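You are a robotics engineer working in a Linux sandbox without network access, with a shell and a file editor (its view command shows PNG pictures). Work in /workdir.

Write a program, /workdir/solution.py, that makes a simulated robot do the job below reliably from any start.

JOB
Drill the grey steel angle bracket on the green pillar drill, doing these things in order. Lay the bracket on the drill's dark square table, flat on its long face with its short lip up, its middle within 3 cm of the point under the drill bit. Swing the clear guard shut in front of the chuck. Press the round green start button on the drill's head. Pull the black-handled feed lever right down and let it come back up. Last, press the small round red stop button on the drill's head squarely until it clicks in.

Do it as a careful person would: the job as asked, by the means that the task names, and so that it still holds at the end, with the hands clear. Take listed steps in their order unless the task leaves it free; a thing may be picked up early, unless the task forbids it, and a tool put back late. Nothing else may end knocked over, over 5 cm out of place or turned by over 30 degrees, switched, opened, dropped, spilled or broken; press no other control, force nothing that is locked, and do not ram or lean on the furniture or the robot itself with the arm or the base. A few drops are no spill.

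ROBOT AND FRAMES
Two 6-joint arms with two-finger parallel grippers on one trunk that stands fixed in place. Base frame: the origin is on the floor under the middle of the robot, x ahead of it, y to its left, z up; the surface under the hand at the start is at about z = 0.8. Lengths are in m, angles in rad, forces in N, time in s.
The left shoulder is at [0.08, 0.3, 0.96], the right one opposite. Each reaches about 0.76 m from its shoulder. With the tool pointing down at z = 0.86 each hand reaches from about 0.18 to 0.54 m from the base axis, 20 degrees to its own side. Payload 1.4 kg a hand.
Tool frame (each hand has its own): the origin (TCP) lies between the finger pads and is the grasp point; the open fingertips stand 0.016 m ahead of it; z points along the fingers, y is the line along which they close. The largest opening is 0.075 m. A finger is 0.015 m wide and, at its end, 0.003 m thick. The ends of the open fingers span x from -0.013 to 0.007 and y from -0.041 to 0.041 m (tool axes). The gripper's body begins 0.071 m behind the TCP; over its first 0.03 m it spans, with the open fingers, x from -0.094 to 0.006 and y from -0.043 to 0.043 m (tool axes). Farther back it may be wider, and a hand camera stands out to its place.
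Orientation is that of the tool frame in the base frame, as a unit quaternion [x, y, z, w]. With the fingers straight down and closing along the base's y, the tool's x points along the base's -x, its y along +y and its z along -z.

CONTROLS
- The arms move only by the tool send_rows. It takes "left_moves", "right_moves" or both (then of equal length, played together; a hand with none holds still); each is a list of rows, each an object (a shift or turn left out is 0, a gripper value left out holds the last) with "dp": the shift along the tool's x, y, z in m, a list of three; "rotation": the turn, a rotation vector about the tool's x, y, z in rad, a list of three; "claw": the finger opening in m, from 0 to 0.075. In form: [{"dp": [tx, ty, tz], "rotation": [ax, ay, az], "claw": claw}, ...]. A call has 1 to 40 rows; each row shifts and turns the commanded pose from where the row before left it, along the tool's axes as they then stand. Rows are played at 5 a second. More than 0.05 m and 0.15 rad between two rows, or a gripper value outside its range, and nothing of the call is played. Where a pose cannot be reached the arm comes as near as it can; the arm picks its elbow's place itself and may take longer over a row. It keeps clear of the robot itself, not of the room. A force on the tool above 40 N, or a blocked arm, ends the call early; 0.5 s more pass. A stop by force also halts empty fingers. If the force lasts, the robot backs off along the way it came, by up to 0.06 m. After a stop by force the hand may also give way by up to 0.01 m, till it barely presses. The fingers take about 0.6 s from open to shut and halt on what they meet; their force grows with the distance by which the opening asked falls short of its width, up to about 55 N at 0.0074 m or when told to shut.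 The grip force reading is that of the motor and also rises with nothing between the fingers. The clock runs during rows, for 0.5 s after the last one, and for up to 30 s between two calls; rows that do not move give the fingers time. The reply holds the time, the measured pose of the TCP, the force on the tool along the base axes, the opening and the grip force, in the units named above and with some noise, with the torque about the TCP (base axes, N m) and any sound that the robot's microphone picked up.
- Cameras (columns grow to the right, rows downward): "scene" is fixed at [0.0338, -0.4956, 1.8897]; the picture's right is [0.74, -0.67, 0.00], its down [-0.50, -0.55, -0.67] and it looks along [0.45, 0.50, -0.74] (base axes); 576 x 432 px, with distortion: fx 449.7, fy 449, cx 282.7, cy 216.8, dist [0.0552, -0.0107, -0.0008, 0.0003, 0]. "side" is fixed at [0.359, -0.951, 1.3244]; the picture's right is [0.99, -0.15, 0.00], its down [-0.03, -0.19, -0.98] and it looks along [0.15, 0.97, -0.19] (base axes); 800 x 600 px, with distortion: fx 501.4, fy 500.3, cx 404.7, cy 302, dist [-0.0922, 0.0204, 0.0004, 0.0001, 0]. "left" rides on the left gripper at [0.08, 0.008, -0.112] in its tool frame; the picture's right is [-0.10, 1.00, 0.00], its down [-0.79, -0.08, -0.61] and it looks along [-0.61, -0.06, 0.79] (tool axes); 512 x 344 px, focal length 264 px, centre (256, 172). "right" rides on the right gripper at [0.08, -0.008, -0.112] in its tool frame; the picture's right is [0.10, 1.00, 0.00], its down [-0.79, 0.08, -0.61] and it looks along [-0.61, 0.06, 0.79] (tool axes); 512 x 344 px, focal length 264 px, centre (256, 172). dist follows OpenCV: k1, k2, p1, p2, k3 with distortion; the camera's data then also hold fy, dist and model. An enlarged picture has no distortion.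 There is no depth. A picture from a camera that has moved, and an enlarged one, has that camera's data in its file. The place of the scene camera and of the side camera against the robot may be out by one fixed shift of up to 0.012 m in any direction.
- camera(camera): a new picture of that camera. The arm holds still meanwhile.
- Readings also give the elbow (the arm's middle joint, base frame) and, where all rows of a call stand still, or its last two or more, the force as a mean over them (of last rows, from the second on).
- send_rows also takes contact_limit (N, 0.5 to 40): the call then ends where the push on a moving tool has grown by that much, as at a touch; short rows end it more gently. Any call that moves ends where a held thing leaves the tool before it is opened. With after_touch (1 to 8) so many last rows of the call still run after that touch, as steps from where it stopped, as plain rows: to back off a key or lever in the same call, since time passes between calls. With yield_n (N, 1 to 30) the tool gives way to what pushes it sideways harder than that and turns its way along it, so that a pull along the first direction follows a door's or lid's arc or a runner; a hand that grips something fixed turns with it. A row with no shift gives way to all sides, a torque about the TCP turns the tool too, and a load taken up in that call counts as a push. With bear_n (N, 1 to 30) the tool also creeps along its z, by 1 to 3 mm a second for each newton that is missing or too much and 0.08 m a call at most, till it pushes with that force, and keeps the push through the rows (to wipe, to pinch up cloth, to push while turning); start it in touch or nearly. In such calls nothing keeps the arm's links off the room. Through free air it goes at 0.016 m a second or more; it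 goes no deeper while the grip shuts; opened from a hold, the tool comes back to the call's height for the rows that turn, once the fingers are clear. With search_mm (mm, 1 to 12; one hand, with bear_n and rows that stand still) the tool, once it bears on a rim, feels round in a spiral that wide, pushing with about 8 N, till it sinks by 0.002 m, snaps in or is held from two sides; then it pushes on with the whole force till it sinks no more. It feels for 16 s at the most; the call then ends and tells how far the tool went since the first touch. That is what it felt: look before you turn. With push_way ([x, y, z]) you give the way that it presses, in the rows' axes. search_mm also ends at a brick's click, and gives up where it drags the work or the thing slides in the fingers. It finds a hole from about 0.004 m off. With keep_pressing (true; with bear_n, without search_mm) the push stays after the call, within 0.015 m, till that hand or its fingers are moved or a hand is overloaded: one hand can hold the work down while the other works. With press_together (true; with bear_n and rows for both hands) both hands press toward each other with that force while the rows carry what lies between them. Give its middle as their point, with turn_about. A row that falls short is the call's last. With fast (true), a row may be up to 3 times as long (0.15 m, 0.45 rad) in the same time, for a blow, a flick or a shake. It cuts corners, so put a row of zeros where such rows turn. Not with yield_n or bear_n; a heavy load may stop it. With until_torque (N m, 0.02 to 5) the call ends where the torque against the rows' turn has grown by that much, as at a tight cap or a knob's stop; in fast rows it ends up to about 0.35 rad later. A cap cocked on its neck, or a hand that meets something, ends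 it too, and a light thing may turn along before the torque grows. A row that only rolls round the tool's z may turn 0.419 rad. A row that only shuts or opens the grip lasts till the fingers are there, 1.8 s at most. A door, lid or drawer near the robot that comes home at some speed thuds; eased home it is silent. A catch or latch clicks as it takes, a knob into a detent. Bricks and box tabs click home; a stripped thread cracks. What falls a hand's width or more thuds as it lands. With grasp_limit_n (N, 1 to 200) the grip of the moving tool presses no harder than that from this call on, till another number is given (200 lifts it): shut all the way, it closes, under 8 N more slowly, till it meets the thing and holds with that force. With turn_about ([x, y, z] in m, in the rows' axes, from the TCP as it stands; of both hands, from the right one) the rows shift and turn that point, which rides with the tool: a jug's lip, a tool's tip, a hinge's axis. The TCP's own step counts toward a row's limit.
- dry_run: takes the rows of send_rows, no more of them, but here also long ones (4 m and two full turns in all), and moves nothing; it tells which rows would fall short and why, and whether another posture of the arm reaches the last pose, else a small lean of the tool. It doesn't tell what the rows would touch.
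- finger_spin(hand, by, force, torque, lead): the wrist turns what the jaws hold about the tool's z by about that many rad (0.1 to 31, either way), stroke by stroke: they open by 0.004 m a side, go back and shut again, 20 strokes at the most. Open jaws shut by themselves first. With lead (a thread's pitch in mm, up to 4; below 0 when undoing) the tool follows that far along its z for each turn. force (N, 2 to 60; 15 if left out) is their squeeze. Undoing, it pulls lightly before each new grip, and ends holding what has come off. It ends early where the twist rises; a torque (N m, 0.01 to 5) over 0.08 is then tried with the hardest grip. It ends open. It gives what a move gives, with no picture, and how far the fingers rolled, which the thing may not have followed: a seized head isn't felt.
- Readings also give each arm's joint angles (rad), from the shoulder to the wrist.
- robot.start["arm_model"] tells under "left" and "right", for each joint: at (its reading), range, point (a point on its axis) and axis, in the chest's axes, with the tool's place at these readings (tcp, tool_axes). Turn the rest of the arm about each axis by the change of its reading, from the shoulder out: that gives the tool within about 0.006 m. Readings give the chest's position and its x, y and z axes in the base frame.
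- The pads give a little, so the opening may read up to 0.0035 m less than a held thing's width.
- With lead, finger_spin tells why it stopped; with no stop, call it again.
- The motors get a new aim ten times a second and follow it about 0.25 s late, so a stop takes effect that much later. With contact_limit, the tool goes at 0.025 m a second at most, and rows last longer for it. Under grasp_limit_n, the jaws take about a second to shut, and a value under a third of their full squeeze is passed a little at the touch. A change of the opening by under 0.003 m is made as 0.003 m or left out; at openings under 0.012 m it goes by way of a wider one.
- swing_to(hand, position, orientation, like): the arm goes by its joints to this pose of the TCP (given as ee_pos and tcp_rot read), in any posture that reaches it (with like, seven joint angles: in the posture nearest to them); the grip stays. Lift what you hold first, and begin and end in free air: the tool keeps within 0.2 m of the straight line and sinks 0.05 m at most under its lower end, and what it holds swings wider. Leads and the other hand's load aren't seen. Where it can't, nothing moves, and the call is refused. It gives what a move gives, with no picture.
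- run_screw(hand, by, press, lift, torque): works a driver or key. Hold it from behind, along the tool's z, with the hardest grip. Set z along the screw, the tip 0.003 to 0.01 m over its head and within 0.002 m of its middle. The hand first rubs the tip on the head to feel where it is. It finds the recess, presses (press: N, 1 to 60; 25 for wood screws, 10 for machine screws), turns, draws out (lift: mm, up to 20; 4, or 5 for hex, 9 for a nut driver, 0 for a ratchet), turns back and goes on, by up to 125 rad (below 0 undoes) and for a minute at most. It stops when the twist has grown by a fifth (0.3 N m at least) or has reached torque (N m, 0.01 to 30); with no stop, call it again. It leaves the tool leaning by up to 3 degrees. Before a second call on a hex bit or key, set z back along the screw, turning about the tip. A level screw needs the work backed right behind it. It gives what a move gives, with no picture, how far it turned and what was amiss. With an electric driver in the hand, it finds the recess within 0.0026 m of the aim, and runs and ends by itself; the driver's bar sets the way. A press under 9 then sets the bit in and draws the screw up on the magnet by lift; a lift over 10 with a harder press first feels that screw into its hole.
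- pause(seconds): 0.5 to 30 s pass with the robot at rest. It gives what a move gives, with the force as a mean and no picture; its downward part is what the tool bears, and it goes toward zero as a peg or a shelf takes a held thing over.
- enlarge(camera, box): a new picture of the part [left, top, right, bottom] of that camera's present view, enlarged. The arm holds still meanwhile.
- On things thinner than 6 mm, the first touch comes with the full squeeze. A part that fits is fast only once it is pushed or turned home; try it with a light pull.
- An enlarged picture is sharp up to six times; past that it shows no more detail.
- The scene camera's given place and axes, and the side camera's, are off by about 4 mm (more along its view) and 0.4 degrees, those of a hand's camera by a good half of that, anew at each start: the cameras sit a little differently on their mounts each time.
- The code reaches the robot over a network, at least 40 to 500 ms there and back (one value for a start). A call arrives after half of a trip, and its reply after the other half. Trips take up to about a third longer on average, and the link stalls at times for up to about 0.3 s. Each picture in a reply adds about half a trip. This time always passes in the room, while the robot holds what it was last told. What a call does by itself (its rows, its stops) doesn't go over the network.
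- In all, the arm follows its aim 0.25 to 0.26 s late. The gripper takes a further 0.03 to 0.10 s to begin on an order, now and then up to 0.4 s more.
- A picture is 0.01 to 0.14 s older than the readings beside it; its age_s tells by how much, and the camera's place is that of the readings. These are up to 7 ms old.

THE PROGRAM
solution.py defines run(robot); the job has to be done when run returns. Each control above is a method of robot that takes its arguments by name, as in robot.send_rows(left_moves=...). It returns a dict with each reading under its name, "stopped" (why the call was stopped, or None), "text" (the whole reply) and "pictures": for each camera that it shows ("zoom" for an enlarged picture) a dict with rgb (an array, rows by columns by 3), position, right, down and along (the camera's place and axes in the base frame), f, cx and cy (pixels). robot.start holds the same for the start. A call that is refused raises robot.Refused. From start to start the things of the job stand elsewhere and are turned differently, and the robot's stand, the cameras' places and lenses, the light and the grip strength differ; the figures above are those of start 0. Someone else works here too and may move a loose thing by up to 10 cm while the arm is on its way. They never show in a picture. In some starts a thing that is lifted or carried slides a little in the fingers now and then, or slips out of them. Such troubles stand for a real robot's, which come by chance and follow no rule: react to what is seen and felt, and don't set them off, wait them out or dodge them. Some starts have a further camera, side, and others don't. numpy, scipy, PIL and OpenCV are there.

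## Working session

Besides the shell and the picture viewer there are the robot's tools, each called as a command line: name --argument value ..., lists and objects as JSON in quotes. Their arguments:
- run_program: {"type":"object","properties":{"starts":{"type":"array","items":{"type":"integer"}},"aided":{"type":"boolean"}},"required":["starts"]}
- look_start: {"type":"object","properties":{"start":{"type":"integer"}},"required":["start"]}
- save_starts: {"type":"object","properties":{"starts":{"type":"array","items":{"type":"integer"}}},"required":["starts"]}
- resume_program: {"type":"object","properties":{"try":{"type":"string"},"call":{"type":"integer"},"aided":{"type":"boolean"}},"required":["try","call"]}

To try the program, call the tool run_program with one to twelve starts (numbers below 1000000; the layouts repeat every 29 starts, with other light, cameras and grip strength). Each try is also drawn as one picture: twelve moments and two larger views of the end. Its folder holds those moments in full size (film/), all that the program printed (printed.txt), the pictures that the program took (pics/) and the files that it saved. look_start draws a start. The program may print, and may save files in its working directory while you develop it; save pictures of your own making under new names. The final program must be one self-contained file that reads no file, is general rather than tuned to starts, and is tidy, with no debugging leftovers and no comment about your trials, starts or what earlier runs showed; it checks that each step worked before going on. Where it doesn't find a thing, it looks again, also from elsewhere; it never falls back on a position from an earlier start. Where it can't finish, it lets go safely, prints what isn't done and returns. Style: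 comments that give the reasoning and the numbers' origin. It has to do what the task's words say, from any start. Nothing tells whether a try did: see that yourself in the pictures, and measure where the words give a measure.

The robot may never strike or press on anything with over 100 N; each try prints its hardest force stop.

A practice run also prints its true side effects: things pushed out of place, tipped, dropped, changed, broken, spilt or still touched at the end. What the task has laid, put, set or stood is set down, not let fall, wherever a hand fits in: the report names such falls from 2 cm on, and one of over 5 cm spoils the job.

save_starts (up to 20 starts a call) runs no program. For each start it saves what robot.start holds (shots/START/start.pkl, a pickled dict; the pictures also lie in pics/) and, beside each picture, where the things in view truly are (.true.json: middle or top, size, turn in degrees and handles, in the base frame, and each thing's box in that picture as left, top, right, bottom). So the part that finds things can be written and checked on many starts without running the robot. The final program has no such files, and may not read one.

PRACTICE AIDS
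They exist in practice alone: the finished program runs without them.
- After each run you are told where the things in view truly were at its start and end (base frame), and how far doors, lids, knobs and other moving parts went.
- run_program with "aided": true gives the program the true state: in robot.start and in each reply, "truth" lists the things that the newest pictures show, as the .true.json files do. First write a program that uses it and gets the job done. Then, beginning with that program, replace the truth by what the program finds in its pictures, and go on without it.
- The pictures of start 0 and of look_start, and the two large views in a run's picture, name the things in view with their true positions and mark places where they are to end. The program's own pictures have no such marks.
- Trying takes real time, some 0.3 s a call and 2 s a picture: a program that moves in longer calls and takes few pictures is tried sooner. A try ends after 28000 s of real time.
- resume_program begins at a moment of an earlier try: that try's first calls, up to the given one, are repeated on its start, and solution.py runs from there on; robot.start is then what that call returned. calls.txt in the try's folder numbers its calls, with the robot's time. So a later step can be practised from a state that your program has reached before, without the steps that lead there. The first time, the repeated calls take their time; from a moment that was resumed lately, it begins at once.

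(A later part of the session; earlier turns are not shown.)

View /workdir/v/a.png

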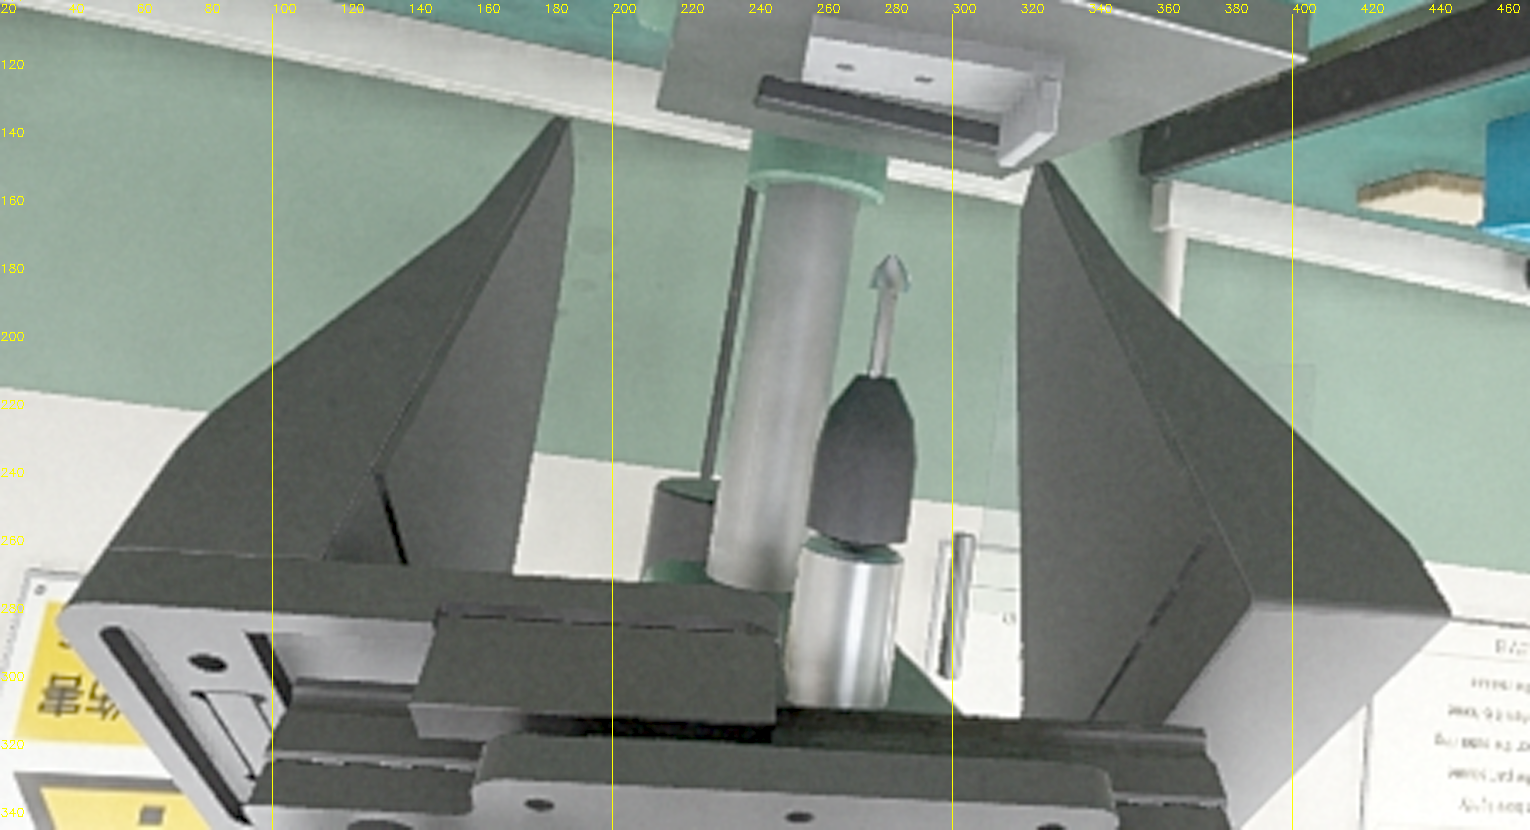

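```bash
cd /workdir && ls -la && cat kin.py && cat dev.py
```

```text
total 296
drwxr-xr-x  8 agent agent   4096 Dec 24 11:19 .
drwxr-xr-x 22 root  root    4096 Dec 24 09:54 ..
drwxr-xr-x  2 agent agent   4096 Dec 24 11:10 __pycache__
-rw-r--r--  1 agent agent   4369 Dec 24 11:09 dev.py
-rw-r--r--  1 agent agent   8800 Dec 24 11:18 fit0.py
-rw-r--r--  1 agent agent    863 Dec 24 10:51 herr.py
-rw-r--r--  1 agent agent 201424 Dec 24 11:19 hv.pkl
-rw-r--r--  1 agent agent   1553 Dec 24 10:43 kin.py
-rw-r--r--  1 agent agent   2404 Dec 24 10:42 meas.py
-rw-r--r--  1 agent agent    655 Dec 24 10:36 mont.py
-rw-r--r--  1 agent agent   1252 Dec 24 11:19 par.pkl
drwxr-xr-x  2 agent agent   4096 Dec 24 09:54 pics
-rw-r--r--  1 agent agent    504 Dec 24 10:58 pm.py
drwxr-xr-x 11 agent agent   4096 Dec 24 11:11 runs
drwxr-xr-x 42 agent agent   4096 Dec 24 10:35 shots
-rw-r--r--  1 agent agent    501 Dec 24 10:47 show.py
-rw-r--r--  1 agent agent   2570 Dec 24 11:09 solution.py
drwxr-xr-x  3 agent agent   4096 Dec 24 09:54 start0
-rw-r--r--  1 agent agent    525 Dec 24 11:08 stiff.py
-rw-r--r--  1 agent agent    639 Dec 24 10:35 summ.py
-rw-r--r--  1 agent agent    872 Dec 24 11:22 t.py
drwxr-xr-x  2 agent agent   4096 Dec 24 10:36 v
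import numpy as np
from scipy.spatial.transform import Rotation as Rot
def rv(v): return Rot.from_rotvec(v).as_matrix()
def tool(yaw,pitch,roll=0):
    "yaw about z (deg), pitch forward from straight down, roll about the tool's z"
    R0=np.diag([-1.,1,-1])
    return rv([0,0,np.radians(yaw)])@rv([0,-np.radians(pitch),0])@R0@rv([0,0,np.radians(roll)])
def fk(m,q,chest=np.array([0,0,0.96]),all=False):
    R=np.eye(3); t=np.zeros(3); pts=[]
    for a,p,ax,qq in zip(m['at'],m['point'],m['axis'],q):
        p=np.array(p); pts.append(R@p+t+chest)
        Rj=rv(np.array(ax)*(qq-a)); t=t+R@(p-Rj@p); R=R@Rj
    o=(R@np.array(m['tcp'])+t+chest, R@np.array(m['tool_axes']).T)
    return (o+(pts,)) if all else o

def ik(hand,p,R):
    "returns (yaw, shoulder, elbow, wristpitch, wristyaw, roll), slack in reach"
    sy=0.3 if hand=='left' else -0.3
    W=p-0.044*R[:,0]-0.1663*R[:,2]
    psi=np.arctan2(W[1]-sy,W[0]-0.06); er=np.array([np.cos(psi),np.sin(psi),0]); el=np.array([-er[1],er[0],0]); eu=np.array([0,0,1.])
    r=np.hypot(W[1]-sy,W[0]-0.06)-0.02; h=W[2]-0.96
    z=R[:,2]; wy=np.arcsin(z@el); phi=np.arctan2(z@er,z@eu)
    if phi<-np.pi/2: phi+=2*np.pi
    a,b=0.264,0.2523
    r4,h4=r-0.074*np.sin(phi),h-0.074*np.cos(phi); d=np.hypot(r4,h4); slack=a+b-d
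    bend=np.arccos(np.clip((d*d-a*a-b*b)/(2*a*b),-1,1))
    q2=np.arctan2(r4,h4)-np.arctan2(b*np.sin(bend),a+b*np.cos(bend)); q3=bend+0.2402
    x0=np.cos(phi)*er-np.sin(phi)*eu
    roll=np.arctan2(np.cross(x0,R[:,0])@z,x0@R[:,0])
    return np.array([psi,q2,q3,phi-q2-q3,wy,roll]),slack
import pickle, numpy as np, sys
from kin import *
np.set_printoptions(precision=4,suppress=True,linewidth=160)
def proj(c,p):
    d=np.array(p)-c['position']; z=d@c['along']
    return np.array([c['cx']+c['f']*(d@c['right'])/z, c['cy']+c['f']*(d@c['down'])/z]).T
class Dev:
    def __init__(s,robot):
        s.r=robot; s.log=[]; s.moves=[]; s.last=robot.start
        s.cmd={h:s.pose(h) for h in ('left','right')}
        s.T={t['name']:t for t in robot.start.get('truth',[])}
        s.cams=robot.start['pictures']
    def pose(s,h): return np.array(s.last[h+'_ee_pos']),Rot.from_quat(s.last[h+'_tcp_rot']).as_matrix()
    def rows(s,h,p,R,step=0.03,turn=0.1,claw=None):
        p0,R0=s.cmd[h]; w=Rot.from_matrix(R0.T@R).as_rotvec()
        n=max(1,int(np.ceil(max(np.linalg.norm(p-p0)/step,np.linalg.norm(w)/turn))))
        out=[]
        for i in range(n):
            Ri=R0@rv(w*i/n); r={'dp':list(map(float,Ri.T@(p-p0)/n)),'rotation':list(map(float,w/n))}
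            if claw is not None: r['claw']=claw
            out.append(r)
        s.cmd[h]=(np.array(p),R); return out
    def send(s,h,rows,**k):
        o=s.r.send_rows(**{h+'_moves':rows},**k); s.last=o
        for t in o.get('truth',[]): s.T[t['name']]=t
        p,R=s.pose(h); s.moves.append((h,s.cmd[h],{k:v for k,v in o.items() if k!='pictures'})); s.save()
        print(h[0],o['time'],'err',((p-s.cmd[h][0])*1000).round(),np.degrees(Rot.from_matrix(R@s.cmd[h][1].T).as_rotvec()).round(1),'F',o[h+'_force'],'w',o[h+'_gripper_width'],o['stopped'] or '',[l for l in extra(o) if not l.startswith('stop')] or '')
        if o['stopped']: s.cmd[h]=(p,R)
        return o
    def go(s,h,p,R,step=0.03,turn=0.1,claw=None,**k):
        return s.send(h,s.rows(h,np.array(p,float),R,step,turn,claw),**k)
    def pic(s,cam,tag=''):
        o=s.r.camera(camera=cam); c=o['pictures'][cam]
        for t in o.get('truth',[]): s.T[t['name']]=t
        s.log.append(dict(tag=tag,cam=cam,pic=c,state={k:v for k,v in s.last.items() if k!='pictures'},T=dict(s.T))); return c
    def zoom(s,cam,p,h,tag=''):
        c=s.cams[cam]; p=np.array(p); u=proj(c,p); r=h*c['f']/((p-c['position'])@c['along']); H,W=c['rgb'].shape[:2]
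        box=[max(0,int(u[0]-r*4/3)),max(0,int(u[1]-r)),min(W,int(u[0]+r*4/3)),min(H,int(u[1]+r))]
        try: o=s.r.enlarge(camera=cam,box=box)
        except s.r.Refused as e: print('refused',e); return
        z=o['pictures']['zoom']
        for t in o.get('truth',[]): s.T[t['name']]=t
        s.log.append(dict(tag=tag,cam='z'+cam,pic=z,state={k:v for k,v in s.last.items() if k!='pictures'},T=dict(s.T))); return z
    def save(s,all=False):
        pickle.dump(s.moves,open('moves.pkl','wb'))
        if all: pickle.dump(s.log,open('log.pkl','wb'))
import fit0
MODEL=fit0.model(pickle.load(open('/workdir/par.pkl','rb')))
def calib(d,h,tag=''):
    "returns f(p_drill,R)->(p,R) to command"
    c=d.pic(h,tag); D=np.array(d.T['drill table']['top']); v=fit0.V(c,D,h); v.sample(MODEL); v.coarse(MODEL,.12,.009)
    q=v.refine(MODEL,[8,8,6,4,3,2,2],np.array([.08]*3+[.015]*3)); p,R=v.pose(); dR=R.T@v.R0
    tcp=d.pose(h)[0]-D; e=p+dR@(tcp-v.p0)-tcp
    print('calib',round(q,2),np.degrees(Rot.from_matrix(dR).as_rotvec()).round(1),(e*1000).round())
    return lambda P,R:(D+np.array(P)-e,dR.T@R)
def extra(o):
    return [l for l in o['text'].split('\n') if not l.startswith(('left_','right_','chest','time','left joints','right joints'))]

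def jac(hand,q):
    "axes and points of the six joints, TCP, for ik's angle convention"
    sy=0.3 if hand=='left' else -0.3
    R=rv([0,0,q[0]]); o=np.array([.06,sy,.96]); ax=[np.array([0,0,1.])]; pt=[o]
    for off,a,ang in (((.02,0,0),(0,1,0),q[1]),((0,0,.264),(0,1,0),q[2]),((-.06,0,.245),(0,1,0),q[3]),((0,0,.074),(-1,0,0),q[4]),((0,0,0),(0,0,1),q[5])):
        o=o+R@off; ax.append(R@a); pt.append(o); R=R@rv(np.array(a)*ang)
    p=o+R@[.044,0,.1663]
    return np.array([np.r_[np.cross(a,p-x),a] for a,x in zip(ax,pt)]).T,p,R
KP=np.array([80,80,80,10,10,10.])
def loaded(h,p,R,F,M=(0,0,0)):
    "command that makes the tool, standing at p,R, push with F, M"
    q=ik(h,p,R)[0]; J=jac(h,q)[0]; return jac(h,q+J.T@np.r_[F,M]/KP)[1:]
def qmeas(d,h): return ik(h,*d.pose(h))[0]
def goq(d,h,qs,claw=None,step=.03,rest=1,**k):
    rows=[]
    for q in qs: rows+=d.rows(h,*jac(h,q)[1:],step=step,claw=claw)
    return d.send(h,rows+[{}]*rest,**k)
```

```bash
cd /workdir && cat fit0.py && cat solution.py && python3 -c "import pickle;print(pickle.load(open('par.pkl','rb')))"
```

```text
"development-only: parametrised model and bundle adjustment"
import numpy as np, cv2, pickle, json, glob, itertools
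from kin import rv, Rot
np.set_printoptions(precision=4,suppress=True,linewidth=170)
PAR=dict(tx0=-.1,tx1=.128,ty=.1,tz=-.02,fx0=.029,fx1=.043,fy=.06,fz=.01,bx0=-.14,bx1=.24,by=.12,bz=-.08,br=.01,
 hx0=-.07,hx1=.21,hy=.056,hz0=.245,hr=.012,cx0=-.075,cx1=.35,cy=.07,cz0=.38,cz1=.44,cr=.02,colx=.16,colr=.03,qr=.019,chr=.02,
 ly=.05,lz0=.388,lz1=.416,sy0=.005,sy1=.051,sz0=.303,sz1=.314,butx=-.079,butr=.0095,levy=-.094,leva=47.,levr=.013,lev0=.11,lev1=.185,rodr=.006,ex=-.25)
def model(p):
    boxes=[((p['tx0'],-p['ty'],p['tz']),(p['tx1'],p['ty'],0),0),((p['fx0'],-p['fy'],0),(p['fx1'],p['fy'],p['fz']),0.0),
      ((p['bx0'],-p['by'],-.12),(p['bx1'],p['by'],p['bz']),p['br']),((p['hx0'],-p['hy'],p['hz0']),(p['hx1'],p['hy'],.40),p['hr']),
      ((p['cx0'],-p['cy'],p['cz0']),(p['cx1'],p['cy'],p['cz1']),p['cr'])]
    a=np.radians(p['leva']); d=np.array([-np.cos(a),p.get('levs',0),np.sin(a)]); hub=np.array([.02,p['levy'],.3])
    rods=[((p['colx'],0,.03),(p['colx'],0,.24),p['colr']),((0,0,.19),(0,0,.24),p['qr']),((0,0,.15),(0,0,.178),p['chr']),
       (hub+d*p['lev0'],hub+d*p['lev1'],p['levr']),(hub+d*.03,hub+d*.1,p['rodr'])]
    def rect(x,y0,y1,z0,z1): return [(x,y0,z0),(x,y1,z0),(x,y1,z1),(x,y0,z1)]
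    faces=[rect(p.get('lx',p['cx0']-.0005),-p['ly'],p['ly'],p['lz0'],p['lz1']),rect(p.get('sx',p['hx0']),p['sy0'],p['sy1'],p['sz0'],p['sz1']),rect(p.get('sx',p['hx0']),-p['sy1'],-p['sy0'],p['sz0'],p['sz1'])]
    for y in(-.028,.028): faces.append([(p['butx'],y+p['butr']*np.cos(t),.33+p['butr']*np.sin(t)) for t in np.arange(12)*np.pi/6])
    return boxes,rods,faces
def segs(m,eye,keys=None):
    boxes,rods,faces=m; out={}
    for bi,(lo,hi,r) in enumerate(boxes):
        lo,hi=np.array(lo),np.array(hi)
        for ax in range(3):
            i,j=(ax+1)%3,(ax+2)%3
            for si,sj in itertools.product((-1,1),(-1,1)):
                a=lo+r; b=hi-r; a=a.copy(); b=b.copy()
                a[i]=b[i]=(hi[i]-r if si>0 else lo[i]+r); a[j]=b[j]=(hi[j]-r if sj>0 else lo[j]+r)
                vi=si*(eye[i]-a[i])>r; vj=sj*(eye[j]-a[j])>r; k=('b',bi,ax,si,sj)
                if (k not in keys if keys is not None else not ((vi!=vj) or (vi and r==0))): continue
                if r>0:
                    n=np.cross(np.eye(3)[ax],eye-a); n/=np.linalg.norm(n); n*=np.sign(n[i]*si+n[j]*sj); a=a+r*n; b=b+r*n
                out[k]=(a,b)
    for ri,(a,b,r) in enumerate(rods):
        a,b=np.array(a),np.array(b); n=np.cross(b-a,eye-a); n/=np.linalg.norm(n)
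        for s in(-1,1): out[('r',ri,s)]=(a+s*r*n,b+s*r*n)
    for fi,f in enumerate(faces):
        if eye[0]<f[0][0]-0.12*np.linalg.norm(eye-f[0]) or keys is not None:
            for k in range(len(f)): out[('f',fi,k)]=(np.array(f[k]),np.array(f[(k+1)%len(f)]))
    return out if keys is None else {k:out[k] for k in keys}
def hidden(P,eye,m):
    h=np.zeros(len(P),bool); d=eye-P; d[np.abs(d)<1e-9]=1e-9
    bs=[(np.array(lo)+.3*r+.001,np.array(hi)-.3*r-.001) for lo,hi,r in m[0]]+[(np.array(a)-[r*.7,r*.7,0],np.array(b)+[r*.7,r*.7,0]) for a,b,r in m[1][:3]]
    for lo,hi in bs:
        t0=(lo-P)/d; t1=(hi-P)/d; tn=np.minimum(t0,t1).max(1); tf=np.maximum(t0,t1).min(1); h|=(tn<tf)&(tf>0)&(tn<1)
    return h
class V:
    def __init__(s,c,D,hand=None):
        rgb=c['rgb']; s.f,s.c=c['f'],np.array([c['cx'],c['cy']])
        if 'dist' in c:
            K=np.array([[c['f'],0,c['cx']],[0,c['fy'],c['cy']],[0,0,1]]); K2=K.copy(); K2[1,1]=c['f']; rgb=cv2.undistort(rgb,K,np.array(c['dist']),None,K2)
        s.rgb=rgb; s.im=cv2.GaussianBlur(np.log(rgb.astype(np.float32)+15),(0,0),0.8); s.hand=hand
        s.R0=Rot.from_matrix(np.array([c['right'],c['down'],c['along']])).as_matrix(); s.p0=c['position']-D; s.x=np.zeros(6)
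        s.mask=np.ones(rgb.shape[:2],np.uint8)
        if hand:
            poly=np.array([(30,344),(30,255),(70,200),(183,118),(194,122),(182,250),(250,250),(250,285),(310,285),(312,132),(330,132),(410,205),(448,258),(420,344)])
            if hand=='left': poly=poly*[-1,1]+[512,0]
            cv2.fillPoly(s.mask,[poly.astype(np.int32)],0); s.mask=cv2.erode(s.mask,np.ones((9,9)))
    def pose(s,x=None):
        x=s.x if x is None else x; return s.p0+x[3:], s.R0@rv(x[:3]).T
    def pr(s,P,x=None):
        p,R=s.pose(x); q=(P-p)@R.T; return s.f*q[:,:2]/np.maximum(q[:,2:],1e-3)+s.c-0.5
    def ok(s,u):
        H,W=s.mask.shape; i=np.round(u).astype(int); g=(i[:,0]>3)&(i[:,0]<W-4)&(i[:,1]>3)&(i[:,1]<H-4); g[g]=s.mask[i[g,1],i[g,0]]>0; return g
    def sample(s,m,px=6):
        eye=s.pose()[0]; S=segs(m,eye); s.keys=list(S); idx=[];ts=[]
        for k,(a,b) in enumerate(S.values()):
            n=int(np.clip(np.linalg.norm(b-a)*s.f/np.linalg.norm((a+b)/2-eye)/px,1,25)); idx+=[k]*n; ts+=list((np.arange(n)+.5)/n)
        s.idx,s.ts=np.array(idx),np.array(ts); P,T=s.pts(m); g=~hidden(P,eye,m)&s.ok(s.pr(P)); s.idx,s.ts=s.idx[g],s.ts[g]
    def pts(s,m):
        A=np.array(list(segs(m,s.pose()[0],s.keys).values()))[s.idx]; T=A[:,1]-A[:,0]; return A[:,0]+s.ts[:,None]*T,T
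    def search(s,m,L):
        P,T=s.pts(m); u=s.pr(P); t=s.pr(P+1e-3*T)-u; t/=np.linalg.norm(t,axis=1)[:,None]+1e-12; n=t[:,::-1]*[1,-1]
        k=np.arange(-L-1,L+1.01,0.5); pf=0
        for o in(-1,0,1):
            g=(u[:,None]+k[None,:,None]*n[:,None]+o*t[:,None]).astype(np.float32); pf=pf+cv2.remap(s.im,g[...,0],g[...,1],cv2.INTER_LINEAR,borderMode=cv2.BORDER_REPLICATE)/3
        d=pf[:,2:]-pf[:,:-2]; e=np.sqrt((d.mean(2)**2)+9*d.var(2)); k=k[1:-1]
        pk=(e[:,1:-1]>=e[:,:-2])&(e[:,1:-1]>=e[:,2:]); sc=np.minimum(e[:,1:-1],.15)*np.exp(-.5*(k[1:-1]/(0.6*L))**2)*pk
        j=sc.argmax(1)+1; r=np.arange(len(j)); a,b,c=e[r,j-1],e[r,j],e[r,j+1]
        off=k[j]+0.5*np.clip(0.5*(a-c)/np.minimum(a-2*b+c,-1e-9),-1,1); s.tgt=u+off[:,None]*n; s.n=n; s.w=np.clip(b/.1,0,1)*(sc.max(1)>0.015)
    def res(s,P,x=None): return ((s.pr(P,x)-s.tgt)*s.n).sum(1)
    def coarse(s,m,rng,step):
        P,T=s.pts(m); u=s.pr(P); t=s.pr(P+1e-3*T)-u; ang=np.arctan2(t[:,1],t[:,0])+np.pi/2; b=np.round(ang/(np.pi/8)).astype(int)%8
        gx=cv2.Sobel(s.im,-1,1,0)/8; gy=cv2.Sobel(s.im,-1,0,1)/8; maps=[]
        for k in range(8):
            d=gx*np.cos(k*np.pi/8)+gy*np.sin(k*np.pi/8); maps.append(np.sqrt(d.mean(2)**2+9*d.var(2)))
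        maps=np.array(maps); top=maps.max(0); maps=np.minimum(top,.1)*(maps/(top+1e-6))**4*s.mask
        maps=np.array([cv2.dilate(x.astype(np.float32),np.ones((3,3))) for x in maps]); H,W=s.mask.shape
        g=np.arange(-rng,rng+1e-9,step); best=(-1,0); p,R=s.pose(); q=(P-p)@R.T
        for c in (g[::2] if s.hand else [0]):
            W3=np.array([(a,b_,c) for a in g for b_ in g]); Q=np.einsum('kij,nj->kni',rv(W3),q); U=np.round(s.f*Q[...,:2]/Q[...,2:]+s.c-.5).astype(int)
            sc=maps[b[None],U[...,1].clip(0,H-1),U[...,0].clip(0,W-1)].mean(1)
            if sc.max()>best[0]: best=(sc.max(),W3[sc.argmax()])
        s.x[:3]=Rot.from_matrix((s.R0.T@rv(best[1])@R).T).as_rotvec()
    def refine(s,m,Ls,sig):
        for L in Ls:
            s.sample(m); s.search(m,L); P,_=s.pts(m)
            for it in range(4):
                r=s.res(P); J=np.array([(s.res(P,s.x+1e-5*e)-r)/1e-5 for e in np.eye(6)]).T
                w=s.w/(1+(r/(L/4))**2)/4; s.x-=np.linalg.solve(J.T@(w[:,None]*J)+np.diag(1/sig**2),J.T@(w*r)+s.x/sig**2)
        return float(np.mean((np.abs(s.res(P))<1)&(s.w>0)))
    def draw(s,m,z=1):
        im=cv2.resize(s.rgb,None,fx=z,fy=z,interpolation=cv2.INTER_CUBIC); s.sample(m); 
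        for u in s.pr(s.pts(m)[0]): cv2.circle(im,tuple(np.round((u+.5)*z-.5).astype(int)),1,(255,0,255),-1)
        return im
def bundle(vs,par,fixed=(),iters=8):
    names=[k for k in par if k not in fixed]; par=dict(par); par0=dict(par)
    for it in range(iters):
        m=model(par); H=np.diag([1/(2 if k=='leva' else .01)**2 for k in names]); g=H@np.array([par[k]-par0[k] for k in names]); ms=[model({**par,k:par[k]+1e-5}) for k in names]
        for v in vs:
            L=max(2,int(v.f/np.linalg.norm(v.p0)*(.008 if it<3 else .004 if it<5 else .002))); sig=np.array([.08]*3+[.02]*3) if v.hand else np.array([.007]*3+[.008]*3)
            v.refine(m,[L],sig); P,_=v.pts(m); r=v.res(P); w=v.w/(1+(r/(L/3))**2)/4
            Jc=np.array([(v.res(P,v.x+1e-5*e)-r)/1e-5 for e in np.eye(6)]).T; Jm=np.array([(v.res(v.pts(mm)[0])-r)/1e-5 for mm in ms]).T
            A=np.linalg.inv(Jc.T@(w[:,None]*Jc)+np.diag(1/sig**2)); B=Jm.T@(w[:,None]*Jc)
            H=H+Jm.T@(w[:,None]*Jm)-B@A@B.T; g=g+Jm.T@(w*r)-B@A@(Jc.T@(w*r)+v.x/sig**2)
        for k,d in zip(names,np.linalg.solve(H,g)): par[k]-=d
    return par
def truth(s):
    T={}
    for f in glob.glob(f'shots/{s}/pics/*.true.json'):
        for t in json.load(open(f))['things']: T[t['name']]=t
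    return T
import sys; sys.path.insert(0,'/workdir')
from dev import *
def run(robot):
    d=Dev(robot)
    try: go(d)
    finally: d.save(True)
def go(d):
    D=np.array(d.T['drill table']['top']); h='right'; rng=np.random.default_rng(1)
    for hh,y in (('left',.42),('right',-.42)):
        p,R=np.array([.33,y,1.1]),tool(0,60)
        o=d.r.swing_to(hand=hh,position=list(p),orientation=list(Rot.from_matrix(R).as_quat())); d.last=o; d.cmd[hh]=(p,R); print(extra(o),o['time']); d.send(hh,[{}])
    n=0
    while n<16:
        p=D+rng.uniform([-.26,-.25,0],[-.2,.05,.33]); R=tool(rng.uniform(0,25),np.clip(25+(p[2]-D[2])*150+rng.uniform(-10,20),15,90)); q,sl=ik(h,p,R)
        if sl<.01 or abs(q[3])>1.45: continue
        n+=1; d.go(h,p,R); d.send(h,[{}]); d.pic(h)
    def lp(a,r,y): a=np.radians(47-a); return np.array([.02-r*np.cos(a),y,.3+r*np.sin(a)])
    for grip,p0,p1 in ((10,100,100),(25,100,100)):
        R=tool(10,p0)
        d.go(h,D+[-.22,-.1,.33],tool(10,80),claw=.06); C=calib(d,h)
        d.go(h,*C(lp(0,.18,-.1)-R[:,2]*.06,R)); p,Rc=C(lp(0,.18,-.1),R); qt=ik(h,p,Rc)[0]; qc=qt.copy()
        for i in range(3): goq(d,h,[qc]); qc+=qt-qmeas(d,h)
        d.pic(h); o=d.send(h,[{'claw':0.},{}],grasp_limit_n=grip); print(o['right_grip_force'])
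        org=C(np.zeros(3),R)[0]; a=0; rr=.18; y=-.1; bias=qc-qt
        for k in range(16):
            at=min(a+12,104); R=tool(10,p0+(p1-p0)*at/100); qt=ik(h,*C(lp(at,rr,y),R))[0]
            o=goq(d,h,[qt+bias],step=.012); qm=qmeas(d,h); P=d.pose(h)[0]-org-[.02,0,.3]
            a=47-np.degrees(np.arctan2(P[2],-P[0])); rr=np.hypot(P[0],P[2])
            if o['stopped']: break
            bias=qt+bias-qm; W=np.linalg.solve(jac(h,qm)[0].T,KP*bias); aa=np.radians(47-a); t=np.array([-np.sin(aa),0,-np.cos(aa)]); e=np.array([-np.cos(aa),0,np.sin(aa)])
            d.zoom('side',D+[-.05,-.05,.25],.25); print('   a %.1f true %.1f r %.3f y %.3f Ft %.1f Fr %.1f Fy %.1f'%(a,d.T['drill feed lever']['now'],rr,P[1],W[:3]@t,W[:3]@e,W[1]),W[3:].round(2),np.degrees(bias).round(1))
            W[:3]-=.5*(e*(W[:3]@e)+[0,W[1],0]); W[3]*=.5; W[5]*=.5; 
            qn=ik(h,*C(lp(min(a+12,104),rr,y),R))[0]; a2=aa-np.radians(min(12,104-a)); Fn=rv([0,a2-aa,0])@W[:3]
            bias=jac(h,qn)[0].T@np.r_[Fn,W[3:]]/KP
            if d.T['drill feed lever']['now']>99: break
        d.pic(h)
        goq(d,h,[ik(h,*C(lp(x,rr,y),R))[0] for x in np.linspace(a,0,10)],step=.015); d.zoom('side',D+[-.05,-.05,.25],.25); print(d.T['drill feed lever']['now'])
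        d.send(h,[{'claw':.06},{}]); d.go(h,*C(lp(0,.18,-.1)-R[:,2]*.08,R))
{'tx0': np.float64(-0.09995927201707412), 'tx1': np.float64(0.128019362584973), 'ty': np.float64(0.09970168294551379), 'tz': np.float64(-0.017083739237097894), 'fx0': np.float64(0.029961653733416208), 'fx1': np.float64(0.04435480819471247), 'fy': np.float64(0.058464165788079184), 'fz': np.float64(0.010483941259844145), 'bx0': np.float64(-0.14124479609627696), 'bx1': np.float64(0.2400491521579568), 'by': np.float64(0.12091968462157769), 'bz': np.float64(-0.07689233518488944), 'br': np.float64(0.012555991986147055), 'hx0': np.float64(-0.06485803286455692), 'hx1': np.float64(0.20935789585079786), 'hy': np.float64(0.0597083486987831), 'hz0': np.float64(0.24141230148284762), 'hr': np.float64(0.013605439833715342), 'cx0': np.float64(-0.07734279640290374), 'cx1': np.float64(0.32949815208115524), 'cy': np.float64(0.07468903406267018), 'cz0': np.float64(0.3809056348589458), 'cz1': np.float64(0.4404590547418151), 'cr': np.float64(0.019951605730695144), 'colx': np.float64(0.16983574325330753), 'colr': np.float64(0.02776831728710505), 'qr': np.float64(0.01991827071745884), 'chr': np.float64(0.019503047088641957), 'ly': np.float64(0.049907570211376866), 'lz0': np.float64(0.3954441788555619), 'lz1': np.float64(0.4260944550957496), 'sy0': np.float64(0.004602444222093762), 'sy1': np.float64(0.051362348358846344), 'sz0': np.float64(0.3001915407613458), 'sz1': np.float64(0.3124559321084553), 'butx': -0.079, 'butr': np.float64(0.010294340952170203), 'levy': np.float64(-0.07224478739381532), 'leva': np.float64(47.207010154150225), 'levr': np.float64(0.013460443113663267), 'lev0': np.float64(0.11015319768446045), 'lev1': np.float64(0.1850575380248029), 'rodr': np.float64(0.006009579247482146), 'ex': -0.25, 'lx': np.float64(-0.08172365932358272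), 'levs': np.float64(-0.1500512625035398), 'sx': np.float64(-0.06556721825166702)}
```

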